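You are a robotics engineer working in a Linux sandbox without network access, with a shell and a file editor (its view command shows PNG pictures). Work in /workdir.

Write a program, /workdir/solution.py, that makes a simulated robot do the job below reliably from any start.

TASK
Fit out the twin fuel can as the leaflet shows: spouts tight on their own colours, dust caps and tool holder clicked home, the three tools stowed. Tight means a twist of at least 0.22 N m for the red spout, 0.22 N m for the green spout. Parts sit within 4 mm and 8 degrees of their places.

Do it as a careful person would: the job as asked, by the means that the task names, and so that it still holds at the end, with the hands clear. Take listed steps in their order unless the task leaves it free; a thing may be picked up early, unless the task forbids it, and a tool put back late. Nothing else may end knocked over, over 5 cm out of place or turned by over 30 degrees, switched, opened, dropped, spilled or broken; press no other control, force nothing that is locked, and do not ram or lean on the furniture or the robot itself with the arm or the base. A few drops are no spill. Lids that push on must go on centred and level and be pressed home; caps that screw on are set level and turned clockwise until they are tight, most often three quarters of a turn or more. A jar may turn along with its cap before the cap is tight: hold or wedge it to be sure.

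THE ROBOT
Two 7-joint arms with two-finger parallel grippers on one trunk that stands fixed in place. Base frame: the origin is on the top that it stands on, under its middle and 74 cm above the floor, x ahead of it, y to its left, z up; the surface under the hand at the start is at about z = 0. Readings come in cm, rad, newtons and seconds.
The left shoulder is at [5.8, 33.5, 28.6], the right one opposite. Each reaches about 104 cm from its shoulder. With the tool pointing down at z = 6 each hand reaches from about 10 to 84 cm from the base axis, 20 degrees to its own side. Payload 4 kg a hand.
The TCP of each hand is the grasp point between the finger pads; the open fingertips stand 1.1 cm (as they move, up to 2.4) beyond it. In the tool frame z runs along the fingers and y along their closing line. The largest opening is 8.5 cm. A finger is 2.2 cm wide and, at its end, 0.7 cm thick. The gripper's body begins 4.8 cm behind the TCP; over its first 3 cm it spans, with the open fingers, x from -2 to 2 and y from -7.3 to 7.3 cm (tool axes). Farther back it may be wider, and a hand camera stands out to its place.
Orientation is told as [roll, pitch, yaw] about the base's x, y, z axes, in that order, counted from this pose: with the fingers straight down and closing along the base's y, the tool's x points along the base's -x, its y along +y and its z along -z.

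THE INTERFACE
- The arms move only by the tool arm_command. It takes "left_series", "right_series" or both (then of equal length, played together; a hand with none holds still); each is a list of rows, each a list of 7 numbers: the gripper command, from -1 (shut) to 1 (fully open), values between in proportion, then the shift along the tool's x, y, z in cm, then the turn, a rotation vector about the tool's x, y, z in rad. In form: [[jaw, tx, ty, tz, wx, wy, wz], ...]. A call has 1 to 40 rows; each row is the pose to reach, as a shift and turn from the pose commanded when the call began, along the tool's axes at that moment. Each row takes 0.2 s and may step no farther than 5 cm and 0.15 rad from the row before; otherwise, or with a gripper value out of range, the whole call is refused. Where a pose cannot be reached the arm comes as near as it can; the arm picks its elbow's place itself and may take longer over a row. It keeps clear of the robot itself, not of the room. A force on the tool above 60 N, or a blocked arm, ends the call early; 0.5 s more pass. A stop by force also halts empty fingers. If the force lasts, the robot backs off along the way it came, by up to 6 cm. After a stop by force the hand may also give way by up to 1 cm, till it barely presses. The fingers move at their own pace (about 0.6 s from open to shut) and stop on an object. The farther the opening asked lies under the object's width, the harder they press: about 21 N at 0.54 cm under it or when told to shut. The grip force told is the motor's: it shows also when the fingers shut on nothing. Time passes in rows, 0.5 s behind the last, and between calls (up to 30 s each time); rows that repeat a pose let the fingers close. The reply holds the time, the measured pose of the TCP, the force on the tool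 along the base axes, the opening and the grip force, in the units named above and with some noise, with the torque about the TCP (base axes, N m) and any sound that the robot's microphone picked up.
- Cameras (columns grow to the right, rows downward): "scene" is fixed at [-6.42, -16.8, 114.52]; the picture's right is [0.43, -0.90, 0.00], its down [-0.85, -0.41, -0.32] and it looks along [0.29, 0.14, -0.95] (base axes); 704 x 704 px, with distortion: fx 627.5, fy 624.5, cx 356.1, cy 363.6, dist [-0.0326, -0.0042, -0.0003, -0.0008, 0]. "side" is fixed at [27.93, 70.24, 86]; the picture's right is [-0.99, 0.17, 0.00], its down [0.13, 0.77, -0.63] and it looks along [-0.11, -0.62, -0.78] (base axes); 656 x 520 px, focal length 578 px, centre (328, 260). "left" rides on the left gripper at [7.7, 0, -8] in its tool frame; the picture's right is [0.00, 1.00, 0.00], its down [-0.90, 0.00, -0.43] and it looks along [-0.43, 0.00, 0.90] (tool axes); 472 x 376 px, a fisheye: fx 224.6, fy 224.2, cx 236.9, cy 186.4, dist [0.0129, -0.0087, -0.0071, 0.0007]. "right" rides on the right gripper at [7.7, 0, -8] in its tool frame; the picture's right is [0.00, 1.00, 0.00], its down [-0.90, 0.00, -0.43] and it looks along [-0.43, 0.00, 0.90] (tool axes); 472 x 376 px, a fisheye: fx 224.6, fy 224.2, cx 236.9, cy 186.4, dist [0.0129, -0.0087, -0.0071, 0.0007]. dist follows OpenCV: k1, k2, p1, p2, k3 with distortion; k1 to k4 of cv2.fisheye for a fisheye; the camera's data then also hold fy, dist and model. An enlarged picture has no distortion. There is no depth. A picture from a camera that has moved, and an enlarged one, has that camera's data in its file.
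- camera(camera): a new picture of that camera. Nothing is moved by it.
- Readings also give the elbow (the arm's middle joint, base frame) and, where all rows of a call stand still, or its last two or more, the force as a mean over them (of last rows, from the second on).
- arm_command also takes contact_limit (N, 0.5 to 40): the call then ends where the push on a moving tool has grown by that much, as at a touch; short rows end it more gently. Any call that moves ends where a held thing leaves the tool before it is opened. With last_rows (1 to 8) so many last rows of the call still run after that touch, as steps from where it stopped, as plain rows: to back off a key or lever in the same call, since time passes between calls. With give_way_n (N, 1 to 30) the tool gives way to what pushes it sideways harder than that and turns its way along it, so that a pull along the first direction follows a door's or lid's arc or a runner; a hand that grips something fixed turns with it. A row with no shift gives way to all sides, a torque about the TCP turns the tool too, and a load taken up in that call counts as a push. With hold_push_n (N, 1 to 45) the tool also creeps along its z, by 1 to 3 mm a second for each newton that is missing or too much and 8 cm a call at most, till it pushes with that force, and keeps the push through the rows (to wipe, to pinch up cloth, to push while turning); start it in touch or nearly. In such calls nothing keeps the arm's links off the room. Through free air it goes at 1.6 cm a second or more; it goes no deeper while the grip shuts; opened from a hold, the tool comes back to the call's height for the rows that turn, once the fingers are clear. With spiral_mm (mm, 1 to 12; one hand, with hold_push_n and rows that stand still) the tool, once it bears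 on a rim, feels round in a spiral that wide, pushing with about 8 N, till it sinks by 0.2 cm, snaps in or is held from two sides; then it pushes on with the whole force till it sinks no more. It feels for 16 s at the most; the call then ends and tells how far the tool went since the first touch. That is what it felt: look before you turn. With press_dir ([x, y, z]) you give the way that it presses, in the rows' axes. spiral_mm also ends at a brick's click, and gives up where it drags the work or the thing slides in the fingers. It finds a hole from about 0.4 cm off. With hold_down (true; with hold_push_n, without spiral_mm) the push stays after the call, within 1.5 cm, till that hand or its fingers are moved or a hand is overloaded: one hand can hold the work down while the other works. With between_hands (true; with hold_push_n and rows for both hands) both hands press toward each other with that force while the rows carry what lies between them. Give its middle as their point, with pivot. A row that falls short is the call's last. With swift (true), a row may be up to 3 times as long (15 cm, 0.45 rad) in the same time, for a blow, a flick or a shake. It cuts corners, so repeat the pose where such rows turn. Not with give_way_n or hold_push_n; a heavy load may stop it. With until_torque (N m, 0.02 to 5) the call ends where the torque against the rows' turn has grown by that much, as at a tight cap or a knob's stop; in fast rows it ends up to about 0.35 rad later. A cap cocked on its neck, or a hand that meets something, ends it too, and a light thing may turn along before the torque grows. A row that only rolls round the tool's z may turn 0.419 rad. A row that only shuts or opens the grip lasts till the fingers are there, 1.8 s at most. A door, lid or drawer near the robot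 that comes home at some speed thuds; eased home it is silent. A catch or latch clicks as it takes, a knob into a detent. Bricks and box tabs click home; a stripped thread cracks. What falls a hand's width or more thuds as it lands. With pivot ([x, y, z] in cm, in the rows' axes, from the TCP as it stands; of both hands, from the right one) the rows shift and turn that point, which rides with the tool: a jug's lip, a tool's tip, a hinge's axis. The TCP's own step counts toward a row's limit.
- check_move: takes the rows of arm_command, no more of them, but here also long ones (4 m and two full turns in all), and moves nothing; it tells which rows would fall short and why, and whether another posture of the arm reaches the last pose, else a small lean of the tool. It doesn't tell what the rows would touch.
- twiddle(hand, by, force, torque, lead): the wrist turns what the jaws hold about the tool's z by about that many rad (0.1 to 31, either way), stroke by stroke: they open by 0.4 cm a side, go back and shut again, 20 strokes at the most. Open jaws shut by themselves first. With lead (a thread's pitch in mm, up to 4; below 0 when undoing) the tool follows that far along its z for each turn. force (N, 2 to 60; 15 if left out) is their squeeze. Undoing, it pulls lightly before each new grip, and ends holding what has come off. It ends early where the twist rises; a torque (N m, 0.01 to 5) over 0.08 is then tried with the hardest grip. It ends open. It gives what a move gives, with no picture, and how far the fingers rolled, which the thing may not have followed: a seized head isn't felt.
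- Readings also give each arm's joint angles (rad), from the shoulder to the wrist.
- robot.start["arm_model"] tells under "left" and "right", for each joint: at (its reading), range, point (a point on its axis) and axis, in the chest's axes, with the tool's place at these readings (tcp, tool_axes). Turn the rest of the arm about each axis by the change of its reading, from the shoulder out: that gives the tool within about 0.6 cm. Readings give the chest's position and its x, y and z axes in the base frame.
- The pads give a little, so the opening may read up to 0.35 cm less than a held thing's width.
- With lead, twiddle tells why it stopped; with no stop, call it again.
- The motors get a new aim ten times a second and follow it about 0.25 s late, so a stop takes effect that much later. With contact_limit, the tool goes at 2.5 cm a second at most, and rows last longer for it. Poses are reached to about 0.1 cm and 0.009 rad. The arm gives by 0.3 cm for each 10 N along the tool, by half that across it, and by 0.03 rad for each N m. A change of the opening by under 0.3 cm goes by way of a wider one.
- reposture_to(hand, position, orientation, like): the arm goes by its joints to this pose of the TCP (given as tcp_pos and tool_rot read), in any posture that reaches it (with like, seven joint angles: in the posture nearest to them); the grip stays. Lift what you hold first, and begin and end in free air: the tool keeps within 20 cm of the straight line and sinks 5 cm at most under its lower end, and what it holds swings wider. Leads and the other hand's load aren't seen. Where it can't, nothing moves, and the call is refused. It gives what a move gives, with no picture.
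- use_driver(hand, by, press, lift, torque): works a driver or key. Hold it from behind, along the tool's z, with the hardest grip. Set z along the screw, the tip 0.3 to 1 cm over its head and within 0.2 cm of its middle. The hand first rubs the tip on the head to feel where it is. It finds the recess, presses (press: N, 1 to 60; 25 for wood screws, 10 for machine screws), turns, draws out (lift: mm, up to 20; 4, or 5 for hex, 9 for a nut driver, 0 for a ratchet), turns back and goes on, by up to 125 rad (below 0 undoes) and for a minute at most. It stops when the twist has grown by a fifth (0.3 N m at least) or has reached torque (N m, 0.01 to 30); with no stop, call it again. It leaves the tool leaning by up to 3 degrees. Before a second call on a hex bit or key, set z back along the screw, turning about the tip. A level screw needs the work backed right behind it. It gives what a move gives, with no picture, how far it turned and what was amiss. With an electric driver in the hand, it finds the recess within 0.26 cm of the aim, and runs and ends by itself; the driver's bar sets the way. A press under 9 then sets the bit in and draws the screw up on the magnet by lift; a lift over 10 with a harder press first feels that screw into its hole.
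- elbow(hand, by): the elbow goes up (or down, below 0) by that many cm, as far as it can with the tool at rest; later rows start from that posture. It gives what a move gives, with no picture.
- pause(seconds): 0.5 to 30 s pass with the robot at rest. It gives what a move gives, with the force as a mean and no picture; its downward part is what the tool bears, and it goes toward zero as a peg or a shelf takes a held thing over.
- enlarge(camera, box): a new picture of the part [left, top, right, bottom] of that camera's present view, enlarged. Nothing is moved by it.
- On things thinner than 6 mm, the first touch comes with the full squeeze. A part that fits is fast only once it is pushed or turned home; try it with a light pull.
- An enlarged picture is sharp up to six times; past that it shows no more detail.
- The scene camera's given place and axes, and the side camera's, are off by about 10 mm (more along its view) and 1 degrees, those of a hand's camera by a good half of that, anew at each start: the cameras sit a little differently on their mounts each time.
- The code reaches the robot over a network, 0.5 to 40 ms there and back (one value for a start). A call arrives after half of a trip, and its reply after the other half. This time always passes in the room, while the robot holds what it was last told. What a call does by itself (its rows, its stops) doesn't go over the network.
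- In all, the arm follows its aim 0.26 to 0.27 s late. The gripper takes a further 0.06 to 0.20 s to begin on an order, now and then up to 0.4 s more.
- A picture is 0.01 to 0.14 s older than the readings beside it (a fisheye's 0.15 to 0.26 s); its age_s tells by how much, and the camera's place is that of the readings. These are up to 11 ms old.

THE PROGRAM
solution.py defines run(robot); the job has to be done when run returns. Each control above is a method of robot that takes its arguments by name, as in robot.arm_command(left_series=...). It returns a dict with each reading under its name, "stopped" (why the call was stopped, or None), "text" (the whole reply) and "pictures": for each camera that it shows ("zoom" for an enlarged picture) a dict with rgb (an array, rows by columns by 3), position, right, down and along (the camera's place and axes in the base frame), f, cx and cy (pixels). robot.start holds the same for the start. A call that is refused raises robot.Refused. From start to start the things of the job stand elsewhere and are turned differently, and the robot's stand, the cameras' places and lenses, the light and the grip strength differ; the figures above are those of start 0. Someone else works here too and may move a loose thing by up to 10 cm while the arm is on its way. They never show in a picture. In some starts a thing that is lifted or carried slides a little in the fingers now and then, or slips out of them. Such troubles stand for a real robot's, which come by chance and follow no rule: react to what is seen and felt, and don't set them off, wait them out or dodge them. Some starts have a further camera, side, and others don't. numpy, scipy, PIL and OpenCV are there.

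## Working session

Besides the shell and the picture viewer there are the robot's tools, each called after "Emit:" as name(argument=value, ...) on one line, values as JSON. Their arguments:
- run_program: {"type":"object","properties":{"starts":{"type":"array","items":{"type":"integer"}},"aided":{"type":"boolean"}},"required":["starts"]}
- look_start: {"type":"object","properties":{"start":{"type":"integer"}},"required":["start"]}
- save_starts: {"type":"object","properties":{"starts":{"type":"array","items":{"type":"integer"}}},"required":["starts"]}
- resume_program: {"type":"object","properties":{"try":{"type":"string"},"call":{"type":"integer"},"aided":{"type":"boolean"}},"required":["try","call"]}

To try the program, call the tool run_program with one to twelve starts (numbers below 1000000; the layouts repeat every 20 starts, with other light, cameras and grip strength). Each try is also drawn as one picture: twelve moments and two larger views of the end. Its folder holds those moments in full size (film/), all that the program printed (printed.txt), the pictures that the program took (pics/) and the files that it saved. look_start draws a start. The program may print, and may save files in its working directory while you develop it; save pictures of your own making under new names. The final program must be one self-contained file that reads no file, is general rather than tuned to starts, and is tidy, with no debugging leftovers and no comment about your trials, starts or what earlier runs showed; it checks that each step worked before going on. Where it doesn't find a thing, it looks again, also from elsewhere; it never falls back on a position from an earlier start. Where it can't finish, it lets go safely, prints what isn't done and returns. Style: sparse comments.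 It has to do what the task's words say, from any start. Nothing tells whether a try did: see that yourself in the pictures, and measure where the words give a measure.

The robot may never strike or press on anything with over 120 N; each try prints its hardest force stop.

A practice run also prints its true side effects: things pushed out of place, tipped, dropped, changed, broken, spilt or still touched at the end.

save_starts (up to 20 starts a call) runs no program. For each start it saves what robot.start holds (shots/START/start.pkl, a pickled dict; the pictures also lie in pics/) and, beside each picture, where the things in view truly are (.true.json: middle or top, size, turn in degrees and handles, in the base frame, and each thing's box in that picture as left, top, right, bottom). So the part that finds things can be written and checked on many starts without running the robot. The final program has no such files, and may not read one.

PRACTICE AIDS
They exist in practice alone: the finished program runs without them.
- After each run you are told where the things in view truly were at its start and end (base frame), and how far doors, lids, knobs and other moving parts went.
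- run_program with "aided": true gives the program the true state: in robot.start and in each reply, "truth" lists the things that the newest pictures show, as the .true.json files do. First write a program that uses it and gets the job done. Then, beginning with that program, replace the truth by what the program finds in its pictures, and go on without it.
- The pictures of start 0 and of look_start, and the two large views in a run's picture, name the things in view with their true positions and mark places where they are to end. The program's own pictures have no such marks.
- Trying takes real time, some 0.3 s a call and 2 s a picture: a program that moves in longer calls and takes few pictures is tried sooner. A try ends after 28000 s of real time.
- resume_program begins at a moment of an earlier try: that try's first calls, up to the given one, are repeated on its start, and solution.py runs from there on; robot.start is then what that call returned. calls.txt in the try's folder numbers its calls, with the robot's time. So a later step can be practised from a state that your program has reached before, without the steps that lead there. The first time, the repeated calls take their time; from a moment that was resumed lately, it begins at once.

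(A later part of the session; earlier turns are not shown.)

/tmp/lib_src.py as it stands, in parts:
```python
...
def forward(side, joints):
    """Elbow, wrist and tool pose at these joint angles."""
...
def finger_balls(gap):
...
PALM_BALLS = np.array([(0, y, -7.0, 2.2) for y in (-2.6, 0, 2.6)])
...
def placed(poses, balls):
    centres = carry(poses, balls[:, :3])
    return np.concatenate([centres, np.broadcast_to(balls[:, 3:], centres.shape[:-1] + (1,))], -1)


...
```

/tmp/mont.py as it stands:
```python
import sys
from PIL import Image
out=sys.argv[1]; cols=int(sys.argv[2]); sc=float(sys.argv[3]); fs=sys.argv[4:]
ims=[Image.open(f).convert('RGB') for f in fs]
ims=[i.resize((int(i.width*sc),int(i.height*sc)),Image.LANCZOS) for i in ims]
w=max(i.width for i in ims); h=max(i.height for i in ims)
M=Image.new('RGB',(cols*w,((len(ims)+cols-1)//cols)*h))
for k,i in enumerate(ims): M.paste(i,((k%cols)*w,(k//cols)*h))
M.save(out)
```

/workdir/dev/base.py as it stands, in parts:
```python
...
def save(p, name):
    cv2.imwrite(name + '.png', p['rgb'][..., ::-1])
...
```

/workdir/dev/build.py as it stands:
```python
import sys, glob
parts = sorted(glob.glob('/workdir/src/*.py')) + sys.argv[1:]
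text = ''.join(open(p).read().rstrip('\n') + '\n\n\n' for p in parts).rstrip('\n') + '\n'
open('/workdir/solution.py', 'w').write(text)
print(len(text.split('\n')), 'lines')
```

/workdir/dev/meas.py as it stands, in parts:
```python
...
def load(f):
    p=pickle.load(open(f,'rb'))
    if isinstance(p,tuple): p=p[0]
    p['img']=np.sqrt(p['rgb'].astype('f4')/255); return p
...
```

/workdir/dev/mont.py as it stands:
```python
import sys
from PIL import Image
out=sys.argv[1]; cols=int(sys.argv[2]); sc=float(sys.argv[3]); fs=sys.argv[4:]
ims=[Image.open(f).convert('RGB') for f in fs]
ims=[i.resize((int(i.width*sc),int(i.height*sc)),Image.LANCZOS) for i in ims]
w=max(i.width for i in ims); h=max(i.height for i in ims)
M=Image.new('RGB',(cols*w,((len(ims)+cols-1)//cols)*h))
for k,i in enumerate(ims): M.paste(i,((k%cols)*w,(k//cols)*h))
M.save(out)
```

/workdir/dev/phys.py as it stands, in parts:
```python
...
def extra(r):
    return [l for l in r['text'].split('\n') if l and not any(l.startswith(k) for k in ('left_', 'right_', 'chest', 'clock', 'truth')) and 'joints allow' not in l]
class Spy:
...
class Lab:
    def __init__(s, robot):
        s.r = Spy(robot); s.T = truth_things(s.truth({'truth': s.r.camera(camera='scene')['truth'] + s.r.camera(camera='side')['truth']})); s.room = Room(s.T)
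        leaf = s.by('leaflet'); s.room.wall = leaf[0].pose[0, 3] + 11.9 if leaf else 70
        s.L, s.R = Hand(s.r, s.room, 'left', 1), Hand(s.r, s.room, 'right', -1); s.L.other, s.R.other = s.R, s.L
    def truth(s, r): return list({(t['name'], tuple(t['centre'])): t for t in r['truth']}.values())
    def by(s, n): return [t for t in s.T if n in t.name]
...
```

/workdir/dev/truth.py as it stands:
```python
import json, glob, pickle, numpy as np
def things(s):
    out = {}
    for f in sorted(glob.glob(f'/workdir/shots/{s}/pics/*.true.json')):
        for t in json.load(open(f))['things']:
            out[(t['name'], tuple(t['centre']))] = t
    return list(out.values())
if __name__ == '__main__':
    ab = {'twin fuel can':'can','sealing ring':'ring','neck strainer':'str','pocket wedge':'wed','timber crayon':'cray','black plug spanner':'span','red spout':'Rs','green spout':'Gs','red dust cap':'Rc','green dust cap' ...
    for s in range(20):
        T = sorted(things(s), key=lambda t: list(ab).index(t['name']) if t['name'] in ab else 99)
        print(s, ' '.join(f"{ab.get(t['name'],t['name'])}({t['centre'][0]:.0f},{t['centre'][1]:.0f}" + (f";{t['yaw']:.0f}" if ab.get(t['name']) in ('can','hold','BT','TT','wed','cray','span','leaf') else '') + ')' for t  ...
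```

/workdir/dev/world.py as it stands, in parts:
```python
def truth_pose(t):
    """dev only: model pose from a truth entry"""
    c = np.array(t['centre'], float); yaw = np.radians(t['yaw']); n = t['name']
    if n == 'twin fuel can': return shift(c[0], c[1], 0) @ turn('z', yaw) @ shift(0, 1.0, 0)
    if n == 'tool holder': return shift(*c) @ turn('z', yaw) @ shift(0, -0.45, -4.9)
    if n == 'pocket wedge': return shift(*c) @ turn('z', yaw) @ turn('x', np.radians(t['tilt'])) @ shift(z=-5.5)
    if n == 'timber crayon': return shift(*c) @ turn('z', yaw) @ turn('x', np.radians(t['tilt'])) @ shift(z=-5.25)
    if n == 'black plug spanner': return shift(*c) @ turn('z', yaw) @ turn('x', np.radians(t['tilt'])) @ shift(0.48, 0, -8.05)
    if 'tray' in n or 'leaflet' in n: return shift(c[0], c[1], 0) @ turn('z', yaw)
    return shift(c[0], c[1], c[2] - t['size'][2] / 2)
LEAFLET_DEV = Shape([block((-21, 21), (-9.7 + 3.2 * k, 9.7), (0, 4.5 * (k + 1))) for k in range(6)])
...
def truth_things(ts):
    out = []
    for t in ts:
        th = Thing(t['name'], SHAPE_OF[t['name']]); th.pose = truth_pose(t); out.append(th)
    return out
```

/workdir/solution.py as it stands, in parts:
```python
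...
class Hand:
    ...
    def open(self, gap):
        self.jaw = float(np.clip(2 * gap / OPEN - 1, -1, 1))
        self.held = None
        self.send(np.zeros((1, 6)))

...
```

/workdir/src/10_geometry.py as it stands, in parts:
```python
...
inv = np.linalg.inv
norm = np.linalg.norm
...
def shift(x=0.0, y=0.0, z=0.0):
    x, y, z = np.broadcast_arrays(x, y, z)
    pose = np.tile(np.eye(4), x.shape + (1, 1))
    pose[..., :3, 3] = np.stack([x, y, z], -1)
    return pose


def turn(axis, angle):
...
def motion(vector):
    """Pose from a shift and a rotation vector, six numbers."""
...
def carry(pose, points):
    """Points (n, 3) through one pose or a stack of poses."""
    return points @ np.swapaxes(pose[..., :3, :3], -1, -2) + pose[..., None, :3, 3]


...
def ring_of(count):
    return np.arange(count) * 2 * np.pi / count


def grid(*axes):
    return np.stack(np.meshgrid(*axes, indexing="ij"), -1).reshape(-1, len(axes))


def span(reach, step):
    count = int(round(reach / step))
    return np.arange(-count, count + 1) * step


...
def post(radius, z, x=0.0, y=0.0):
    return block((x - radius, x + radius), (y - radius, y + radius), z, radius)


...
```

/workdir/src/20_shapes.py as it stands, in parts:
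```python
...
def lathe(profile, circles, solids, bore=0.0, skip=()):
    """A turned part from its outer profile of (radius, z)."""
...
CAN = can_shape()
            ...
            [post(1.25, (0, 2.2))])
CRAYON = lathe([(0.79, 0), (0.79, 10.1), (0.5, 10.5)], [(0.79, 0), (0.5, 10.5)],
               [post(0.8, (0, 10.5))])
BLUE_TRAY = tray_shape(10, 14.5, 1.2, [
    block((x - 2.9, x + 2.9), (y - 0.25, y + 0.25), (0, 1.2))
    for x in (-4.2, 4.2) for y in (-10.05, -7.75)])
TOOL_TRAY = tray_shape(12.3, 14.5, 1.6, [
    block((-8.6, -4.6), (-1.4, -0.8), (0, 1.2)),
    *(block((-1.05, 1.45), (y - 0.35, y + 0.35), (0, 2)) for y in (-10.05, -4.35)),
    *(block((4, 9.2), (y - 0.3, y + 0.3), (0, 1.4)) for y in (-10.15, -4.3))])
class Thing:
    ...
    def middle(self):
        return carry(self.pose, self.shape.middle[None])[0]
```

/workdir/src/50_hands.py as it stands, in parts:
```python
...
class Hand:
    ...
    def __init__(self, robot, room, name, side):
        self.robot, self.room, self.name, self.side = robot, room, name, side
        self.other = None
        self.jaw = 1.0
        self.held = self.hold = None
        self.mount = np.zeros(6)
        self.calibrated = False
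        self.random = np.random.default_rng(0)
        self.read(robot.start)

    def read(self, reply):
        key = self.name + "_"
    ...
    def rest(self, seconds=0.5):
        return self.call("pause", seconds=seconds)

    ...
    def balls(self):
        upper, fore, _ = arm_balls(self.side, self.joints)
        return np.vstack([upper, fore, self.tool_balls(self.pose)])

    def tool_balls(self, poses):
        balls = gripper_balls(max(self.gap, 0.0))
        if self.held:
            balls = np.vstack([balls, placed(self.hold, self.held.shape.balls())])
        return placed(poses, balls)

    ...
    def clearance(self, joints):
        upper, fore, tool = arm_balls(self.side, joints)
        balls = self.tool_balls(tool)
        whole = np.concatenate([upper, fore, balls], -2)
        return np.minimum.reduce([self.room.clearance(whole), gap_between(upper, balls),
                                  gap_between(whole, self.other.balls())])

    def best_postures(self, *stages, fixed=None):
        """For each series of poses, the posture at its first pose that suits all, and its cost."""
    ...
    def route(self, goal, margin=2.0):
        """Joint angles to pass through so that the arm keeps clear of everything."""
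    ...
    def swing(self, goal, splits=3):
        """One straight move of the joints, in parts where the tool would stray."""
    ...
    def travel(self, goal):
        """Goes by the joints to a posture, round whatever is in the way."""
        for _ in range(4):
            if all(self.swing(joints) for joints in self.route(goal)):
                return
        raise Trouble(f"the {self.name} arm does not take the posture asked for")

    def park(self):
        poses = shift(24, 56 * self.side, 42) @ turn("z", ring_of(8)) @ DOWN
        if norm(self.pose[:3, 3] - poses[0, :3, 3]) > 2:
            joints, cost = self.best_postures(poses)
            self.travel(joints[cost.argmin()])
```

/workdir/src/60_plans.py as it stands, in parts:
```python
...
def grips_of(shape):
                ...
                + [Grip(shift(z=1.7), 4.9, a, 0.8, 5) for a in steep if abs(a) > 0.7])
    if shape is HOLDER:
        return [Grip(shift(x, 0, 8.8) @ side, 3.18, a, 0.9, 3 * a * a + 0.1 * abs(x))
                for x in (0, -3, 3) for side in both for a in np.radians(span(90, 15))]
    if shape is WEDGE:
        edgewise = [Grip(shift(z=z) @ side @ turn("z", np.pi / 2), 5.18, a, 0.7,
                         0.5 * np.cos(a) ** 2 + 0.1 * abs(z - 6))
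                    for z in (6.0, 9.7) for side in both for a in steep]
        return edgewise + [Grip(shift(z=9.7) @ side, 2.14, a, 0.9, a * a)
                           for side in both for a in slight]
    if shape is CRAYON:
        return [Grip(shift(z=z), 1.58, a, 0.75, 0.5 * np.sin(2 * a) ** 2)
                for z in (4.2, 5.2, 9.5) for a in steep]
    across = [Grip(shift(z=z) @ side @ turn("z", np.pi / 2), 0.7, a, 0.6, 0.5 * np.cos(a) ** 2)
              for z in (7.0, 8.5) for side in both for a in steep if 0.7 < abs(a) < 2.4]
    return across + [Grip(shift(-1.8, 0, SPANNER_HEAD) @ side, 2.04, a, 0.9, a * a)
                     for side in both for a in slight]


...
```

Emit:
resume_program(try="016_start1", call=311, aided=true)

```text
start 1: the program ran to its end; ended at 692 s after 171 calls; force stops 0; side effects: none; picture: runs/022_start1/film.png
truly, at the start (base frame, cm): twin fuel can middle [32.9, 1.1, 10.8], turned 30.0 degrees; sealing ring middle [27.7, 31.7, 1.5], turned -90.0 degrees; neck strainer middle [45.3, 19.9, 2.2], turned 120.0 degrees; sealing ring middle [27.7, 23.3, 1.5], turned -90.0 degrees; neck strainer middle [16.8, 34.3, 1.8], turned -44.0 degrees; pocket wedge middle [29.7, -36.1, 2.0], turned -90.0 degrees; timber crayon middle [29.4, -29.7, 2.0], turned -90.0 degrees; black plug spanner middle [32.5, -22.4, 1.5], turned -90.0 degrees; red spout middle [58.5, 7.7, 5.0], turned -163.0 degrees; red dust cap middle [47.5, 35.2, 1.5], turned 123.0 degrees; green spout middle [55.4, 37.3, 5.0], turned 6.0 degrees; green dust cap middle [62.0, 22.5, 1.1], turned -113.0 degrees; tool holder middle [46.6, -30.9, 5.3], turned -90.0 degrees; blue fittings tray middle [36.6, 27.5, 0.6], turned -90.0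 degrees; beige tool tray middle [36.6, -29.5, 0.8], turned -90.0 degrees; fuel can leaflet middle [63.1, -38.0, 13.3], turned -90.0 degrees
truly, at the end (base frame, cm): twin fuel can middle [32.9, 1.3, 10.8], turned 30.0 degrees; sealing ring middle [24.4, -2.5, 17.1], turned -2.0 degrees; sealing ring middle [27.7, 22.5, 1.5], turned -92.0 degrees; neck strainer middle [16.8, 34.3, 1.8], turned -44.0 degrees; pocket wedge middle [37.2, -6.1, 17.0], turned 30.0 degrees; timber crayon middle [41.0, -4.0, 16.8], turned 107.0 degrees; black plug spanner middle [32.8, -8.8, 17.2], turned 30.0 degrees; red spout middle [24.4, -2.5, 22.4], turned -143.0 degrees; red dust cap middle [47.9, 24.3, 1.5], turned 120.0 degrees; green spout middle [55.4, 37.3, 5.0], turned 6.0 degrees; green dust cap middle [62.0, 22.5, 1.1], turned -113.0 degrees; tool holder middle [37.0, -5.8, 13.4], turned 30.0 degrees
  0.  ] gap 2.22 39.8 [37.201 -6.128 11.525]
#44 open [37.17 -6.12 22.73] F [ 0.06  0.15 -0.01] T [-0.05  0.    0.02] gap 3.2 0.1 
   truth pocket wedge [37.2, -6.1, 17.0] 30.0 0
#59 grip timber crayon [ 30.35 -29.73   3.6 ] F [0.06 0.26 0.27] T [ 0.03 -0.01 -0.01] gap 1.51 40.4 
#61 lift [ 30.28 -29.57  10.68] F [ 0.26 -0.09 -0.35] T [-0.02 -0.03 -0.01] gap 1.51 39.7 [ 34.48  -29.567   8.998]
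#77 take [ 37.89 -11.96  39.96] F [ 0.54  0.01 -0.3 ] T [ 0.    0.   -0.07] gap 1.56 40.2 
#77 give [37.93 -5.86 36.26] F [-0.66 -0.2  -0.36] T [ 0.03 -0.06 -0.06] gap 1.51 39.6 [37.947 -4.065 32.107]
#92 over [41.07 -3.93 29.71] F [-0.2 -0.3  0.4] T [ 0.01 -0.01  0.01] gap 1.56 39.6 [41.053 -3.901 18.528]
   #94 arm_command ["stopped in row 38 (right hand): the force on the tool changed by as much as was asked; the commanded pose now lies on the row's line, as far along as the tool got"]
#94 down [41.02 -3.94 22.72] F [-0.7 -0.4  1. ] T [0.03 0.   0.04] gap 1.56 39.9 [41.029 -4.    11.538]
   #95 arm_command ["stopped in row 3 (right hand): the force on the tool changed by as much as was asked; the commanded pose now lies on the row's line, as far along as the tool got"]
#95 down [41.02 -3.93 22.72] F [ 0.9  0.2 -0.2] T [ 0.   -0.01  0.  ] gap 1.56 39.2 [41.029 -3.99  11.538]
#97 open [41.02 -3.94 22.71] F [0.13 0.05 0.29] T [-0.02 -0.02 -0.03] gap 2.5 0.1 
   truth timber crayon [41.0, -4.0, 16.8] 107.0 180
#118 grip black plug spanner [ 33.98 -22.91   3.25] F [ 0.03 -0.16  0.15] T [-0.04  0.01  0.01] gap 0.81 39.9 
#120 lift [ 34.06 -22.89  10.21] F [-0.08  0.05 -1.02] T [ 0.   -0.09  0.01] gap 0.81 39.4 [ 40.59  -22.89    8.455]
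#140 take [37.92 12.06 39.95] F [ 0.19 -0.05  0.04] T [ 0.01  0.07 -0.03] gap 2.21 39.6 
#140 give [39.83 20.35 34.11] F [-0.43  0.17 -1.1 ] T [ 0.03 -0.09  0.01] gap 0.81 39.7 [39.846 23.705 28.239]
#154 over [31.73 -9.22 35.13] F [ 0.3 -0.4 -0.5] T [0.   0.03 0.  ] gap 2.21 40.1 [33.305 -8.349 18.561]
#156 down [31.72 -9.38 27.66] F [ 0.4 -0.2 -1.2] T [-0.08 -0.05 -0.01] gap 2.21 39.5 [33.188 -8.456 11.084]
   #157 arm_command ["stopped in row 12 (right hand): the force on the tool changed by as much as was asked; the commanded pose now lies on the row's line, as far along as the tool got"]
#157 down [31.69 -9.41 25.74] F [ 0.1 -0.4  0.5] T [-0.1  -0.07 -0.03] gap 2.21 39.3 [33.187 -8.469  9.167]
#159 open [31.7  -9.41 25.74] F [-0.06 -0.22 -0.02] T [ 0.    0.01 -0.02] gap 3.23 0.0 
   truth black plug spanner [32.8, -8.8, 17.2] 30.0 2
```

```bash
cd /workdir; ls runs/022_start1 runs/003_start0 runs/002_start0 runs/004_start7 runs/005_start7| head -120 | tr '\n' ' '; python3 dev/mont.py /tmp/v.png 4 0.7 runs/022_start1/"timber crayon"[013].png "runs/022_start1/black plug spanner3.png"
```

```text
runs/002_start0: calls.txt film film.png pics printed.txt solution.py  runs/003_start0: calls.txt film film.png panel00.png panel01.png panel02.png panel10.png panel11.png panel12.png panel20.png panel21.png panel22.png pics printed.txt solution.py  runs/004_start7: a_spout.pkl a_spout.png b_spout_top.pkl b_spout_top.png c_strainer.pkl c_strainer.png calls.txt d_strainer_top.pkl d_strainer_top.png e_ring_top.pkl e_ring_top.png f_ring_side.pkl f_ring_side.png f_ring_side2.pkl f_ring_side2.png film film.png g_cap.pkl g_cap.png h_neck_top.pkl h_neck_top.png i_neck_side.pkl i_neck_side.png j_rail.pkl j_rail.png k_rail_top.pkl k_rail_top.png l_rail_side.pkl l_rail_side.png m_can_top.pkl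 m_can_top.png n_holder_top.pkl n_holder_top.png o_holder_front.pkl o_holder_front.png p_spanner.pkl p_spanner.png pics printed.txt q_spanner.pkl q_spanner.png r_wedge.pkl r_wedge.png s_wedge.pkl s_wedge.png solution.py t_crayon.pkl t_crayon.png  runs/005_start7: a.pkl a.png b.pkl b.png c.pkl c.png calls.txt d.pkl d.png e.pkl e.png f.pkl f.png film film.png g.pkl g.png h.pkl h.png pics printed.txt solution.py  runs/022_start1: black plug spanner0.png black plug spanner1.png black plug spanner2.png black plug spanner3.png black plug spanner4.png calls.txt film film.png pics pocket wedge0.png pocket wedge1.png pocket wedge2.png pocket wedge3.png pocket wedge4.png printed.txt solution.py timber crayon0.png timber crayon1.png timber crayon2.png timber crayon3.png 
```

View /tmp/v.png

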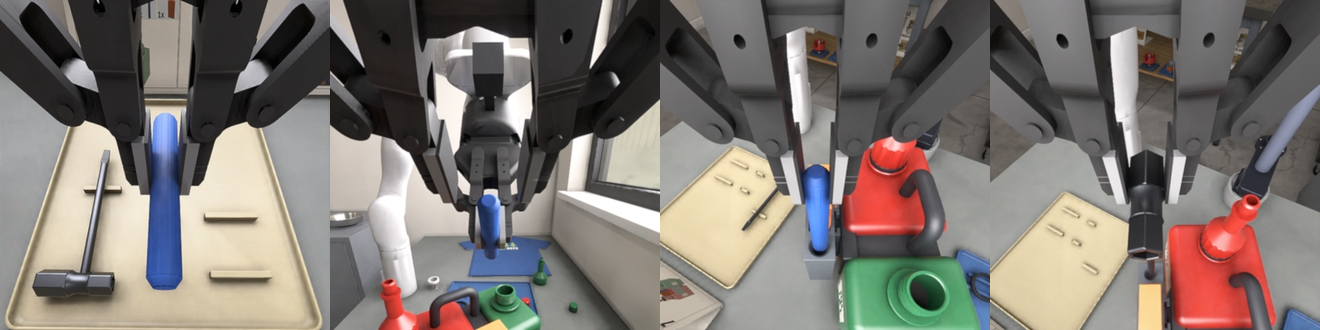

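```bash
cd /workdir; python3 dev/mont.py /tmp/v.png 3 0.9 runs/003_start0/panel2[012].png; python3 dev/mont.py /tmp/w.png 1 0.8 runs/004_start7/t_crayon.png; python3 - <<'EOF'
import sys; sys.path.insert(0,'dev')
import truth
for s in range(20): print([ (t['yaw'],t['tilt']) for t in truth.things(s) if 'crayon' in t['name']], end=' ')
EOF
```

```text
[(-87.0, 90)] [(-90.0, 90)] [(-92.0, 90)] [(-88.0, 90)] [(-91.0, 90)] [(-90.0, 90)] [(-89.0, 90)] [(-90.0, 90)] [(-90.0, 90)] [(-91.0, 90)] [(-90.0, 90)] [(-90.0, 90)] [(-90.0, 90)] [(-90.0, 90)] [(-90.0, 90)] [(-90.0, 90)] [(-90.0, 90)] [(-90.0, 90)] [(-88.0, 90)] [(-88.0, 90)] 
```

View /tmp/v.png

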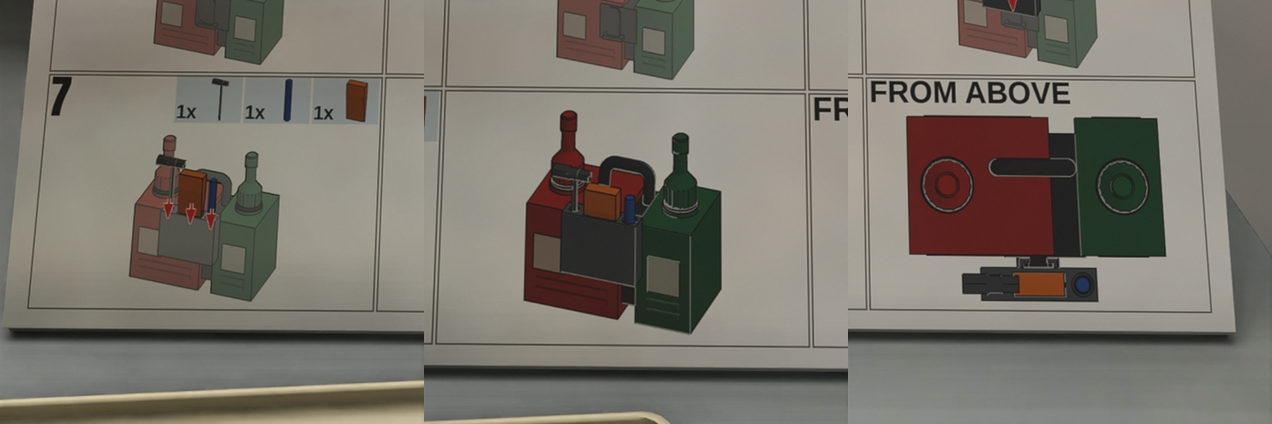

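View /tmp/w.png

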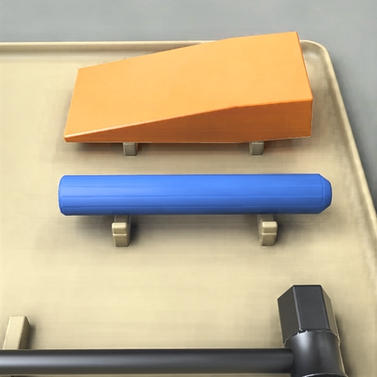

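```bash
cd /workdir; cat runs/003_start0/solution.py | tail -25; python3 - <<'EOF'
from PIL import Image
a=Image.open('runs/003_start0/panel20.png').crop((260,80,420,150)).resize((640,280),Image.LANCZOS)
b=Image.open('runs/003_start0/panel21.png').crop((170,190,280,280)).resize((342,280),Image.LANCZOS)
c=Image.open('runs/003_start0/panel22.png').crop((200,270,300,350)).resize((350,280),Image.LANCZOS)
M=Image.new('RGB',(1332,280)); M.paste(a,(0,0)); M.paste(b,(640,0)); M.paste(c,(982,0)); M=M.point(lambda v:min(255,int(255*(v/255)**0.6))); M.save('/tmp/v.png')
EOF
```

```text
    if m == 'fisheye':
        r = np.hypot(x, y) + 1e-12; t = np.arctan2(r, z); k = pic['dist']
        s = t * (1 + k[0] * t**2 + k[1] * t**4 + k[2] * t**6 + k[3] * t**8) / r
        u, v = x * s, y * s
    else:
        u, v = x / z, y / z
        if m == 'radial':
            k1, k2, p1, p2, k3 = pic['dist']; q = u * u + v * v
            s = 1 + k1 * q + k2 * q * q + k3 * q**3
            u, v = u * s + 2 * p1 * u * v + p2 * (q + 2 * u * u), v * s + p1 * (q + 2 * v * v) + 2 * p2 * u * v
    return np.stack([pic['cx'] + pic['f'] * u, pic['cy'] + fy * v], -1)
def run(robot):
    b = Bot(robot)
    r = b.go('right', [38, -33, 32], down(0, -0.75))
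    robot.pause(seconds=1)
    r = robot.camera(camera='right'); pic = r['pictures']['right']
    for i in range(3):
        for j in range(3):
            t = (0.74, 0.45, 0.16)[i]
            P = np.array([50 + 14.5 * t, -33 + 13.7 * (1 - j), 26.5 * t])
            C = project(pic, [P + [dx * 0.6, dy, dx] for dx in (-5, 5) for dy in (-7.5, 7.5)])
            box = [*C.min(0), *C.max(0)]
            print(box)
            r = robot.enlarge(camera='right', box=[int(x) for x in box])
            cv2.imwrite(f'panel{i}{j}.png', r['pictures']['zoom']['rgb'][::-1, ::-1, ::-1])
```

View /tmp/v.png

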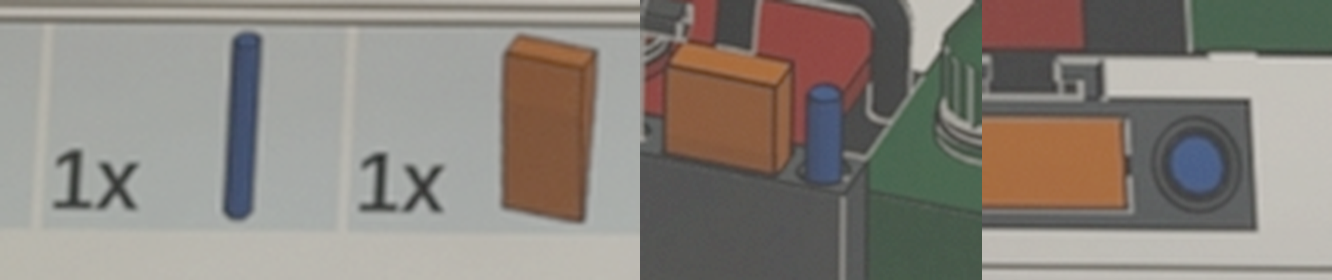

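```bash
cd /workdir; python3 - <<'EOF'
s=open('src/20_shapes.py').read()
s=s.replace("""CRAYON = lathe([(0.79, 0), (0.79, 10.1), (0.5, 10.5)], [(0.79, 0), (0.5, 10.5)],
               [post(0.8, (0, 10.5))])""","""CRAYON = lathe([(0.5, 0), (0.79, 0.4), (0.79, 10.5)], [(0.5, 0), (0.79, 10.5)],
               [post(0.8, (0, 10.5))])""")
open('src/20_shapes.py','w').write(s)
s=open('dev/world.py').read()
s=s.replace("turn('x', np.radians(t['tilt'])) @ shift(z=-5.25)","turn('x', -np.radians(t['tilt'])) @ shift(z=-5.25)")
open('dev/world.py','w').write(s)
s=open('src/60_plans.py').read()
s=s.replace("np.pi / 2), 0.7, a, 0.6,","np.pi / 2), 0.8, a, 0.6,").replace("@ side, 2.04, a","@ side, 2.2, a").replace("@ side, 2.14, a","@ side, 2.2, a")
open('src/60_plans.py','w').write(s)

s=open('src/50_hands.py').read()
s=s.replace("""        self.mount = np.zeros(6)
""","""        self.lens = Lens(robot.start["pictures"][name])
""").replace("""        self.read(robot.start)
""","""        self.read(robot.start)
        self.lens.nominal = inv(self.pose) @ camera_pose(robot.start["pictures"][name])
""").replace("        self.calibrated = False\n","")
s=s.rstrip('\n')+'''

    def picture(self, points):
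        """An enlarged picture that holds these points."""
        pixels = self.lens.pixels(carry(inv(self.pose), points))
        width, height = self.lens.size
        low, high = np.clip([pixels.min(0), pixels.max(0)], 0, (width, height))
        size = np.clip((high - low).max() + 16, 80, height)
        corner = np.clip((low + high - size) / 2, 0, (width - size, height - size))
        box = [int(value) for value in (*corner, *(corner + size))]
        picture = self.robot.enlarge(camera=self.name, box=box)["pictures"]["zoom"]
        robot_balls = np.vstack([placed(self.pose, np.vstack([finger_balls(self.gap), PALM_BALLS])),
                                 self.other.balls()])
        return View(picture, self.lens, self.pose, robot_balls)

    def viewpoints(self, target, eyes):
        """Postures that look at the target from each eye, past the fingers, and their costs."""
        ahead = (target - eyes) / norm(target - eyes, axis=1, keepdims=True)
        frames = (shift(*eyes.T) @ turn("z", np.arctan2(ahead[:, 1], ahead[:, 0]))
                  @ turn("y", np.arccos(ahead[:, 2])))
        tool = turn("z", ring_of(8)) @ turn("y", 0.12) @ shift(*-self.lens.pose()[:3, 3])
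        poses = (frames[:, None] @ tool).reshape(-1, 4, 4)
        joints, cost = self.best_postures(poses)
        free = self.room.clearance(self.tool_balls(poses))
        cost = np.where(free > 2.5, cost + 0.1 * (4 - free), np.inf).reshape(len(eyes), -1)
        best = np.arange(len(eyes)), cost.argmin(1)
        return joints.reshape(len(eyes), -1, 7)[best], cost[best]
'''
open('src/50_hands.py','w').write(s)
EOF
cat > src/40_vision.py <<'EOF'
# ---------------------------------------------------------------- pictures

def camera_pose(picture):
    u, _, vt = np.linalg.svd(np.c_[picture["right"], picture["down"], picture["along"]])
    pose = shift(*picture["position"])
    pose[:3, :3] = u @ vt
    return pose


class Lens:
    """A hand's fisheye camera; error is how far it sits off its given place on the tool."""

    def __init__(self, picture):
        self.size = picture["rgb"].shape[1::-1]
        self.focal = np.array([picture["f"], picture["fy"]])
        self.centre = np.array([picture["cx"], picture["cy"]])
        self.dist = np.array(picture["dist"])
        self.nominal = None
        self.error = np.zeros(6)

    def pose(self):
        return self.nominal @ motion(self.error)

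    def pixels(self, points):
        local = carry(inv(self.pose()), points)
        radius = np.maximum(norm(local[:, :2], axis=1), 1e-9)
        angle = np.minimum(np.arctan2(radius, local[:, 2]), 1.2)
        bent = angle * np.polyval(np.r_[self.dist[::-1], 1], angle ** 2)
        return self.centre + self.focal * local[:, :2] * (bent / radius)[:, None]


class View:
    """An enlarged picture of a hand's camera."""

    def __init__(self, picture, lens, tool, robot_balls):
        self.rgb = picture["rgb"]
        self.focal = picture["f"]
        self.centre = np.array([picture["cx"], picture["cy"]])
        self.given = camera_pose(picture)
        self.lens, self.tool, self.robot_balls = lens, tool, robot_balls
EOF
cat > dev/rec.py <<'EOF'
import pickle
def run(robot):
    b = Lab(robot); out = []
    def keep(tag, h, v, **k):
        out.append(dict(tag=tag, hand=h.name, rgb=v.rgb, f=v.focal, c=v.centre, given=v.given, tool=v.tool, balls=v.robot_balls, gap=h.gap, **k))
    stations = {'right': [(42, -22), (28, -32), (14, -12), (30, -4)], 'left': [(28, 12), (14, 24), (30, 40), (48, 30), (46, 4)]}
    b.L.park()
    can = b.by('twin')[0]; C = can.pose
    for h in (b.R, b.L):
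        for x, y in stations[h.name]:
            q, c = h.viewpoints(np.array([x + 2, y, 0.]), np.array([[x, y, 50.]])); h.travel(q[0]); h.rest()
            v = h.picture(np.array([[x + 2 + i, y + j, 0] for i, j in ((30, 0), (-30, 0), (0, 30), (0, -30))])); keep('survey', h, v)
        target = C[:3, 3] + [0, 0, 17]; necks = carry(C, grid([-12.5, 12.5], [-8, 3], [15, 19.2]))
        for d, slant, az in ((32, 0.1, 0), (22, 0.55, 0), (22, 0.55, 2.1), (22, 0.55, 4.2), (20, 0.15, 1)):
            a = az + span(0.8, 0.4); eyes = target + d * np.c_[np.sin(slant) * np.cos(a), np.sin(slant) * np.sin(a), np.cos(slant) + 0 * a]
            q, c = h.viewpoints(target, eyes); c += 0.3 * np.abs(a - az)
            if not np.isfinite(c.min()): print('no view', h.name, d, az); continue
            h.travel(q[c.argmin()]); h.rest(); keep('can', h, h.picture(necks))
        for th in b.T:
            if th.shape in (CAN, BLUE_TRAY, TOOL_TRAY, LEAFLET_DEV) or (th.middle()[1] > -3) != (h is b.L): continue
            target = th.middle(); a = ring_of(8); eyes = target + 26 * np.c_[np.sin(.4) * np.cos(a), np.sin(.4) * np.sin(a), np.cos(.4) + 0 * a]
            q, c = h.viewpoints(target, eyes)
            if not np.isfinite(c.min()): print('no view', th.name); continue
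            h.travel(q[c.argmin()]); h.rest(); keep(th.name, h, h.picture(carry(th.pose, th.shape.corners)))
        h.park()
    end = b.truth({'truth': robot.camera(camera='scene')['truth'] + robot.camera(camera='side')['truth']})
    pickle.dump(dict(views=out, lens={h.name: h.lens.__dict__ for h in (b.L, b.R)}, truth=b.truth(robot.start), end=end), open('rec.pkl', 'wb'))
EOF
python3 - <<'EOF'
s=open('/workdir/dev/phys.py').read()
s=s.replace("s.r = Spy(robot); s.T = truth_things(s.truth({'truth': s.r.camera(camera='scene')['truth'] + s.r.camera(camera='side')['truth']}))","s.r = Spy(robot); s.T = truth_things(s.truth(robot.start) if 'arm_model' in robot.start and robot.start['clock'] == 0 else s.truth({'truth': s.r.camera(camera='scene')['truth'] + s.r.camera(camera='side')['truth']}))")
open('/workdir/dev/phys.py','w').write(s)
EOF
python3 dev/build.py dev/world.py dev/phys.py dev/rec.py
```

```text
1024 lines
```

Emit:
run_program(starts=[10,12], aided=true)

```text
start 10: the program crashed; ended at 84 s after 49 calls; force stops 0; side effects: none; picture: runs/023_start10/film.png
truly, at the start (base frame, cm): twin fuel can middle [17.4, -0.3, 10.8], turned -85.0 degrees; sealing ring middle [27.7, 31.7, 1.5], turned -90.0 degrees; neck strainer middle [19.8, 20.1, 1.8], turned -136.0 degrees; sealing ring middle [27.7, 23.3, 1.5], turned -90.0 degrees; neck strainer middle [19.8, 39.1, 1.8], turned 97.0 degrees; pocket wedge middle [29.7, -36.1, 2.0], turned -90.0 degrees; timber crayon middle [29.4, -29.7, 2.0], turned -90.0 degrees; black plug spanner middle [32.6, -22.4, 1.5], turned -90.0 degrees; red spout middle [57.5, 9.6, 5.0], turned -88.0 degrees; red dust cap middle [45.1, 24.6, 1.5], turned 79.0 degrees; green spout middle [40.3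, -1.4, 5.0], turned 73.0 degrees; green dust cap middle [35.5, 21.0, 1.5], turned -174.0 degrees; tool holder middle [46.7, -30.9, 5.3], turned -90.0 degrees; blue fittings tray middle [36.6, 27.5, 0.6], turned -90.0 degrees; beige tool tray middle [36.6, -29.5, 0.8], turned -90.0 degrees
truly, at the end (base frame, cm): twin fuel can middle [17.4, -0.3, 10.8], turned -85.0 degrees; sealing ring middle [27.7, 31.7, 1.5], turned -90.0 degrees; neck strainer middle [19.8, 20.1, 1.8], turned -136.0 degrees; sealing ring middle [27.7, 23.3, 1.5], turned -90.0 degrees; neck strainer middle [19.8, 39.1, 1.8], turned 97.0 degrees; pocket wedge middle [29.7, -36.1, 2.0], turned -90.0 degrees; timber crayon middle [29.4, -29.7, 2.0], turned -90.0 degrees; black plug spanner middle [32.6, -22.4, 1.5], turned -90.0 degrees; red spout middle [57.5, 9.6, 5.0], turned -88.0 degrees; red dust cap middle [45.1, 24.6, 1.5], turned 79.0 degrees; green spout middle [40.3, -1.4, 5.0], turned 73.0 degrees; green dust cap middle [35.5, 21.0, 1.5], turned -174.0 degrees; tool holder middle [46.7, -30.9, 5.3], turned -90.0 degrees; blue fittings tray middle [36.6, 27.5, 0.6], turned -90.0 degrees
   #1 reposture_to ['head pan, tilt: [0.033, 1.072]']
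   #2 reposture_to ['head pan, tilt: [0.033, 1.072]']
   #3 pause ['head pan, tilt: [0.033, 1.072]']
   #5 reposture_to ['head pan, tilt: [0.033, 1.072]']
   #6 pause ['head pan, tilt: [0.033, 1.072]']
   #8 reposture_to ['head pan, tilt: [0.033, 1.072]']
   #9 pause ['head pan, tilt: [0.033, 1.072]']
   #11 reposture_to ['head pan, tilt: [0.033, 1.072]']
   #12 pause ['head pan, tilt: [0.033, 1.072]']
   #14 reposture_to ['head pan, tilt: [0.033, 1.072]']
   #15 pause ['head pan, tilt: [0.033, 1.072]']
   #17 reposture_to ['head pan, tilt: [0.033, 1.072]']
   #18 pause ['head pan, tilt: [0.033, 1.072]']
   #20 reposture_to ['head pan, tilt: [0.033, 1.072]']
   #21 pause ['head pan, tilt: [0.033, 1.072]']
   #23 reposture_to ['head pan, tilt: [0.033, 1.072]']
   #24 reposture_to ['head pan, tilt: [0.033, 1.072]']
   #25 pause ['head pan, tilt: [0.033, 1.072]']
   #27 reposture_to ['head pan, tilt: [0.033, 1.072]']
   #28 pause ['head pan, tilt: [0.033, 1.072]']
   #30 reposture_to ['head pan, tilt: [0.033, 1.072]']
   #31 pause ['head pan, tilt: [0.033, 1.072]']
   #33 reposture_to ['head pan, tilt: [0.033, 1.072]']
   #34 pause ['head pan, tilt: [0.033, 1.072]']
   #36 reposture_to ['head pan, tilt: [0.033, 1.072]']
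   #37 pause ['head pan, tilt: [0.033, 1.072]']
   #39 reposture_to ['head pan, tilt: [0.033, 1.072]']
   #40 pause ['head pan, tilt: [0.033, 1.072]']
   #42 reposture_to ['head pan, tilt: [0.033, 1.072]']
   #43 reposture_to ['head pan, tilt: [0.033, 1.072]']
   #44 pause ['head pan, tilt: [0.033, 1.072]']
   #46 reposture_to ['head pan, tilt: [0.033, 1.072]']
   #47 reposture_to ['head pan, tilt: [0.033, 1.072]']
   #48 reposture_to ['head pan, tilt: [0.033, 1.072]']
   #49 reposture_to ['head pan, tilt: [0.033, 1.072]']
Traceback (most recent call last):
  File "solution.py", line 1007, in run
    q, c = h.viewpoints(np.array([x + 2, y, 0.]), np.array([[x, y, 50.]])); h.travel(q[0]); h.rest()
                                                                            ~~~~~~~~^^^^^^
  File "solution.py", line 742, in travel
    raise Trouble(f"the {self.name} arm does not take the posture asked for")
<run_path>.Trouble: the left arm does not take the posture asked for

start 12: the program crashed; ended at 85 s after 51 calls; force stops 0; side effects: none; picture: runs/023_start12/film.png
truly, at the start (base frame, cm): twin fuel can middle [52.7, 6.0, 10.8], turned 87.0 degrees; sealing ring middle [22.7, 36.7, 1.5], turned -90.0 degrees; neck strainer middle [43.2, 37.3, 2.2], turned 84.0 degrees; sealing ring middle [22.7, 28.3, 1.5], turned -90.0 degrees; neck strainer middle [36.8, 4.5, 1.8], turned 18.0 degrees; pocket wedge middle [24.7, -31.1, 2.0], turned -90.0 degrees; timber crayon middle [24.4, -24.7, 2.0], turned -90.0 degrees; black plug spanner middle [27.5, -17.4, 1.5], turned -90.0 degrees; red spout middle [15.0, 9.3, 5.0], turned -112.0 degrees; red dust cap middle [49.8, 23.1, 1.1], turned 88.0 degrees; green spout middle [25.2, 16.1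, 5.0], turned 118.0 degrees; green dust cap middle [43.7, 44.8, 1.1], turned -125.0 degrees; tool holder middle [13.5, -16.1, 4.9], turned 100.0 degrees; beige tool tray middle [31.6, -24.5, 0.8], turned -90.0 degrees; fuel can leaflet middle [58.1, -33.0, 13.3], turned -90.0 degrees; blue fittings tray middle [31.6, 32.5, 0.6], turned -90.0 degrees
truly, at the end (base frame, cm): twin fuel can middle [52.7, 6.0, 10.8], turned 87.0 degrees; sealing ring middle [22.7, 36.7, 1.5], turned -90.0 degrees; neck strainer middle [43.2, 37.3, 2.2], turned 84.0 degrees; sealing ring middle [22.7, 28.3, 1.5], turned -90.0 degrees; neck strainer middle [36.8, 4.5, 1.8], turned 18.0 degrees; pocket wedge middle [24.7, -31.1, 2.0], turned -90.0 degrees; timber crayon middle [24.4, -24.7, 2.0], turned -90.0 degrees; black plug spanner middle [27.5, -17.4, 1.5], turned -90.0 degrees; red spout middle [15.0, 9.3, 5.0], turned -112.0 degrees; red dust cap middle [49.8, 23.1, 1.1], turned 88.0 degrees; green spout middle [25.2, 16.1, 5.0], turned 118.0 degrees; green dust cap middle [43.7, 44.8, 1.1], turned -125.0 degrees; tool holder middle [13.5, -16.1, 4.9], turned 100.0 degrees; blue fittings tray middle [31.6, 32.5, 0.6], turned -90.0 degrees
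re_to ['head pan, tilt: [0.11, 1.021]']
   #3 pause ['head pan, tilt: [0.11, 1.021]']
   #5 reposture_to ['head pan, tilt: [0.11, 1.021]']
   #6 pause ['head pan, tilt: [0.11, 1.021]']
   #8 reposture_to ['head pan, tilt: [0.11, 1.021]']
   #9 pause ['head pan, tilt: [0.11, 1.021]']
   #11 reposture_to ['head pan, tilt: [0.11, 1.021]']
   #12 pause ['head pan, tilt: [0.11, 1.021]']
   #14 reposture_to ['head pan, tilt: [0.11, 1.021]']
   #15 pause ['head pan, tilt: [0.11, 1.021]']
   #17 reposture_to ['head pan, tilt: [0.11, 1.021]']
   #18 pause ['head pan, tilt: [0.11, 1.021]']
   #20 reposture_to ['head pan, tilt: [0.11, 1.021]']
   #21 reposture_to ['head pan, tilt: [0.11, 1.021]']
   #22 pause ['head pan, tilt: [0.11, 1.021]']
   #24 reposture_to ['head pan, tilt: [0.11, 1.021]']
   #25 reposture_to ['head pan, tilt: [0.11, 1.021]']
   #26 pause ['head pan, tilt: [0.11, 1.021]']
   #28 reposture_to ['head pan, tilt: [0.11, 1.021]']
   #29 pause ['head pan, tilt: [0.11, 1.021]']
   #31 reposture_to ['head pan, tilt: [0.11, 1.021]']
   #32 pause ['head pan, tilt: [0.11, 1.021]']
   #34 reposture_to ['head pan, tilt: [0.11, 1.021]']
   #35 pause ['head pan, tilt: [0.11, 1.021]']
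   #37 reposture_to ['head pan, tilt: [0.11, 1.021]']
   #38 pause ['head pan, tilt: [0.11, 1.021]']
   #40 reposture_to ['head pan, tilt: [0.11, 1.021]']
   #41 pause ['head pan, tilt: [0.11, 1.021]']
   #43 reposture_to ['head pan, tilt: [0.11, 1.021]']
   #44 reposture_to ['head pan, tilt: [0.11, 1.021]']
   #45 reposture_to ['head pan, tilt: [0.11, 1.021]']
   #46 pause ['head pan, tilt: [0.11, 1.021]']
   #48 reposture_to ['head pan, tilt: [0.11, 1.021]']
   #49 reposture_to ['head pan, tilt: [0.11, 1.021]']
   #50 reposture_to ['head pan, tilt: [0.11, 1.021]']
   #51 reposture_to ['head pan, tilt: [0.11, 1.021]']
Traceback (most recent call last):
  File "solution.py", line 1007, in run
    q, c = h.viewpoints(np.array([x + 2, y, 0.]), np.array([[x, y, 50.]])); h.travel(q[0]); h.rest()
                                                                            ~~~~~~~~^^^^^^
  File "solution.py", line 742, in travel
    raise Trouble(f"the {self.name} arm does not take the posture asked for")
<run_path>.Trouble: the left arm does not take the posture asked for
```

```bash
cd /workdir; python3 - <<'EOF'
import pickle,glob,cv2,numpy as np
f=sorted(glob.glob('runs/*_start12/rec.pkl'))[-1]
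d=pickle.load(open(f,'rb')); V=[v for v in d['views'] if v['tag']=='survey']
for v in V: print(v['f'],v['c'])
ims=[cv2.resize(v['rgb'],(300,300),interpolation=cv2.INTER_AREA) for v in d['views'][:4]+[v for v in V[4:]]+d['views'][5:6]]
cv2.imwrite('/tmp/v.png',np.vstack([np.hstack(ims[i:i+5]) for i in (0,5)])[...,::-1])
EOF
```

```text
Traceback (most recent call last):
  File "<stdin>", line 2, in <module>
IndexError: list index out of range
```

View /tmp/v.png

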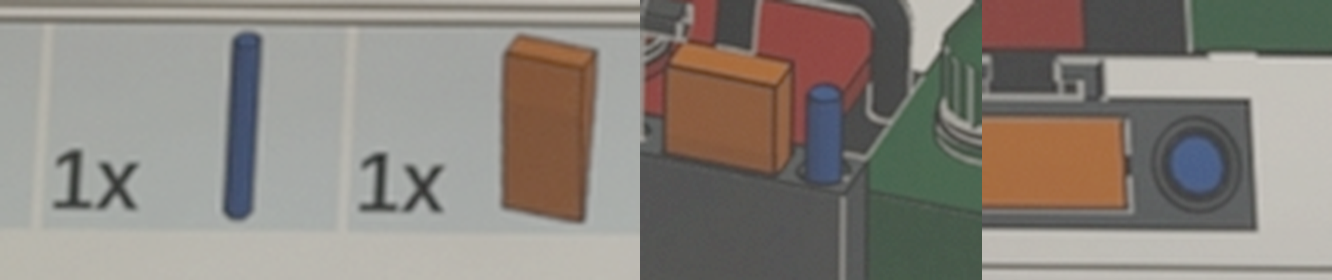

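```bash
cd /workdir; python3 - <<'EOF'
s=open('src/50_hands.py').read()
s=s.replace('''        for _ in range(4):
            if all(self.swing(joints) for joints in self.route(goal)):
                return
''','''        pose = forward(self.side, goal)[2]
        for _ in range(4):
            all(self.swing(joints) for joints in self.route(goal))
            if np.abs(self.pose - pose).max() < 0.5 and np.abs(self.joints - goal)[4:].max() < 1:
                return
''')
open('src/50_hands.py','w').write(s)
s=open('dev/phys.py').read()
s=s.replace("'clock', 'truth')","'clock', 'truth', 'head')")
open('dev/phys.py','w').write(s)
EOF
python3 dev/build.py dev/world.py dev/phys.py dev/rec.py
```

```text
1026 lines
```

Emit:
run_program(starts=[10,12], aided=true)

```text
start 10: the program ran to its end; ended at 161 s after 100 calls; force stops 0; side effects: none; picture: runs/024_start10/film.png
truly, at the start (base frame, cm): twin fuel can middle [17.4, -0.3, 10.8], turned -85.0 degrees; sealing ring middle [27.7, 31.7, 1.5], turned -90.0 degrees; neck strainer middle [19.8, 20.1, 1.8], turned -136.0 degrees; sealing ring middle [27.7, 23.3, 1.5], turned -90.0 degrees; neck strainer middle [19.8, 39.1, 1.8], turned 97.0 degrees; pocket wedge middle [29.7, -36.1, 2.0], turned -90.0 degrees; timber crayon middle [29.4, -29.7, 2.0], turned -90.0 degrees; black plug spanner middle [32.6, -22.4, 1.5], turned -90.0 degrees; red spout middle [57.5, 9.6, 5.0], turned -88.0 degrees; red dust cap middle [45.1, 24.6, 1.5], turned 79.0 degrees; green spout middle [40.3, -1.4, 5.0], turned 73.0 degrees; green dust cap middle [35.5, 21.0, 1.5], turned -174.0 degrees; tool holder middle [46.7, -30.9, 5.3], turned -90.0 degrees; blue fittings tray middle [36.6, 27.5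, 0.6], turned -90.0 degrees; beige tool tray middle [36.6, -29.5, 0.8], turned -90.0 degrees
truly, at the end (base frame, cm): twin fuel can middle [17.4, -0.3, 10.8], turned -85.0 degrees; sealing ring middle [27.7, 31.7, 1.5], turned -90.0 degrees; neck strainer middle [19.8, 20.1, 1.8], turned -136.0 degrees; sealing ring middle [27.7, 23.3, 1.5], turned -90.0 degrees; neck strainer middle [19.8, 39.1, 1.8], turned 97.0 degrees; pocket wedge middle [29.7, -36.1, 2.0], turned -90.0 degrees; timber crayon middle [29.4, -29.7, 2.0], turned -90.0 degrees; black plug spanner middle [32.6, -22.4, 1.5], turned -90.0 degrees; red spout middle [57.5, 9.6, 5.0], turned -88.0 degrees; red dust cap middle [45.1, 24.6, 1.5], turned 79.0 degrees; green spout middle [40.3, -1.4, 5.0], turned 73.0 degrees; green dust cap middle [35.5, 21.0, 1.5], turned -174.0 degrees; tool holder middle [46.7, -30.9, 5.3], turned -90.0 degrees

start 12: the program ran to its end; ended at 153 s after 101 calls; force stops 0; side effects: none; picture: runs/024_start12/film.png
truly, at the start (base frame, cm): twin fuel can middle [52.7, 6.0, 10.8], turned 87.0 degrees; sealing ring middle [22.7, 36.7, 1.5], turned -90.0 degrees; neck strainer middle [43.2, 37.3, 2.2], turned 84.0 degrees; sealing ring middle [22.7, 28.3, 1.5], turned -90.0 degrees; neck strainer middle [36.8, 4.5, 1.8], turned 18.0 degrees; pocket wedge middle [24.7, -31.1, 2.0], turned -90.0 degrees; timber crayon middle [24.4, -24.7, 2.0], turned -90.0 degrees; black plug spanner middle [27.5, -17.4, 1.5], turned -90.0 degrees; red spout middle [15.0, 9.3, 5.0], turned -112.0 degrees; red dust cap middle [49.8, 23.1, 1.1], turned 88.0 degrees; green spout middle [25.2, 16.1, 5.0], turned 118.0 degrees; green dust cap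 middle [43.7, 44.8, 1.1], turned -125.0 degrees; tool holder middle [13.5, -16.1, 4.9], turned 100.0 degrees; beige tool tray middle [31.6, -24.5, 0.8], turned -90.0 degrees; fuel can leaflet middle [58.1, -33.0, 13.3], turned -90.0 degrees; blue fittings tray middle [31.6, 32.5, 0.6], turned -90.0 degrees
truly, at the end (base frame, cm): twin fuel can middle [52.7, 6.0, 10.8], turned 87.0 degrees; sealing ring middle [22.7, 36.7, 1.5], turned -90.0 degrees; neck strainer middle [43.2, 37.3, 2.2], turned 84.0 degrees; sealing ring middle [22.7, 28.3, 1.5], turned -90.0 degrees; neck strainer middle [36.8, 4.5, 1.8], turned 18.0 degrees; pocket wedge middle [24.7, -31.1, 2.0], turned -90.0 degrees; timber crayon middle [24.4, -24.7, 2.0], turned -90.0 degrees; black plug spanner middle [27.5, -17.4, 1.5], turned -90.0 degrees; red spout middle [15.0, 9.3, 5.0], turned -112.0 degrees; red dust cap middle [49.8, 23.1, 1.1], turned 88.0 degrees; green spout middle [25.2, 16.1, 5.0], turned 118.0 degrees; green dust cap middle [43.7, 44.8, 1.1], turned -125.0 degrees; tool holder middle [13.5, -16.1, 4.9], turned 100.0 degrees
```

```bash
cd /workdir; python3 - <<'EOF'
import pickle,glob,cv2,numpy as np
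f=sorted(glob.glob('runs/*_start12/rec.pkl'))[-1]
d=pickle.load(open(f,'rb')); V=[v for v in d['views'] if v['tag']=='survey']
for v in V: print(v['f'],v['c'])
ims=[cv2.resize(v['rgb'],(300,300),interpolation=cv2.INTER_AREA) for v in V+d['views'][5:6]]
cv2.imwrite('/tmp/v.png',np.vstack([np.hstack(ims[i:i+5]) for i in (0,5)])[...,::-1])
EOF
```

```text
251.5 [244.7 354.2]
386.4 [241.2 409.5]
384.1 [242.6 408.9]
251.5 [244.7 354.2]
250.3 [232.9 352.7]
250.3 [238.1 352.6]
251.7 [234.2 352.9]
397.8 [234.2 408.8]
397.8 [234.2 408.8]
```

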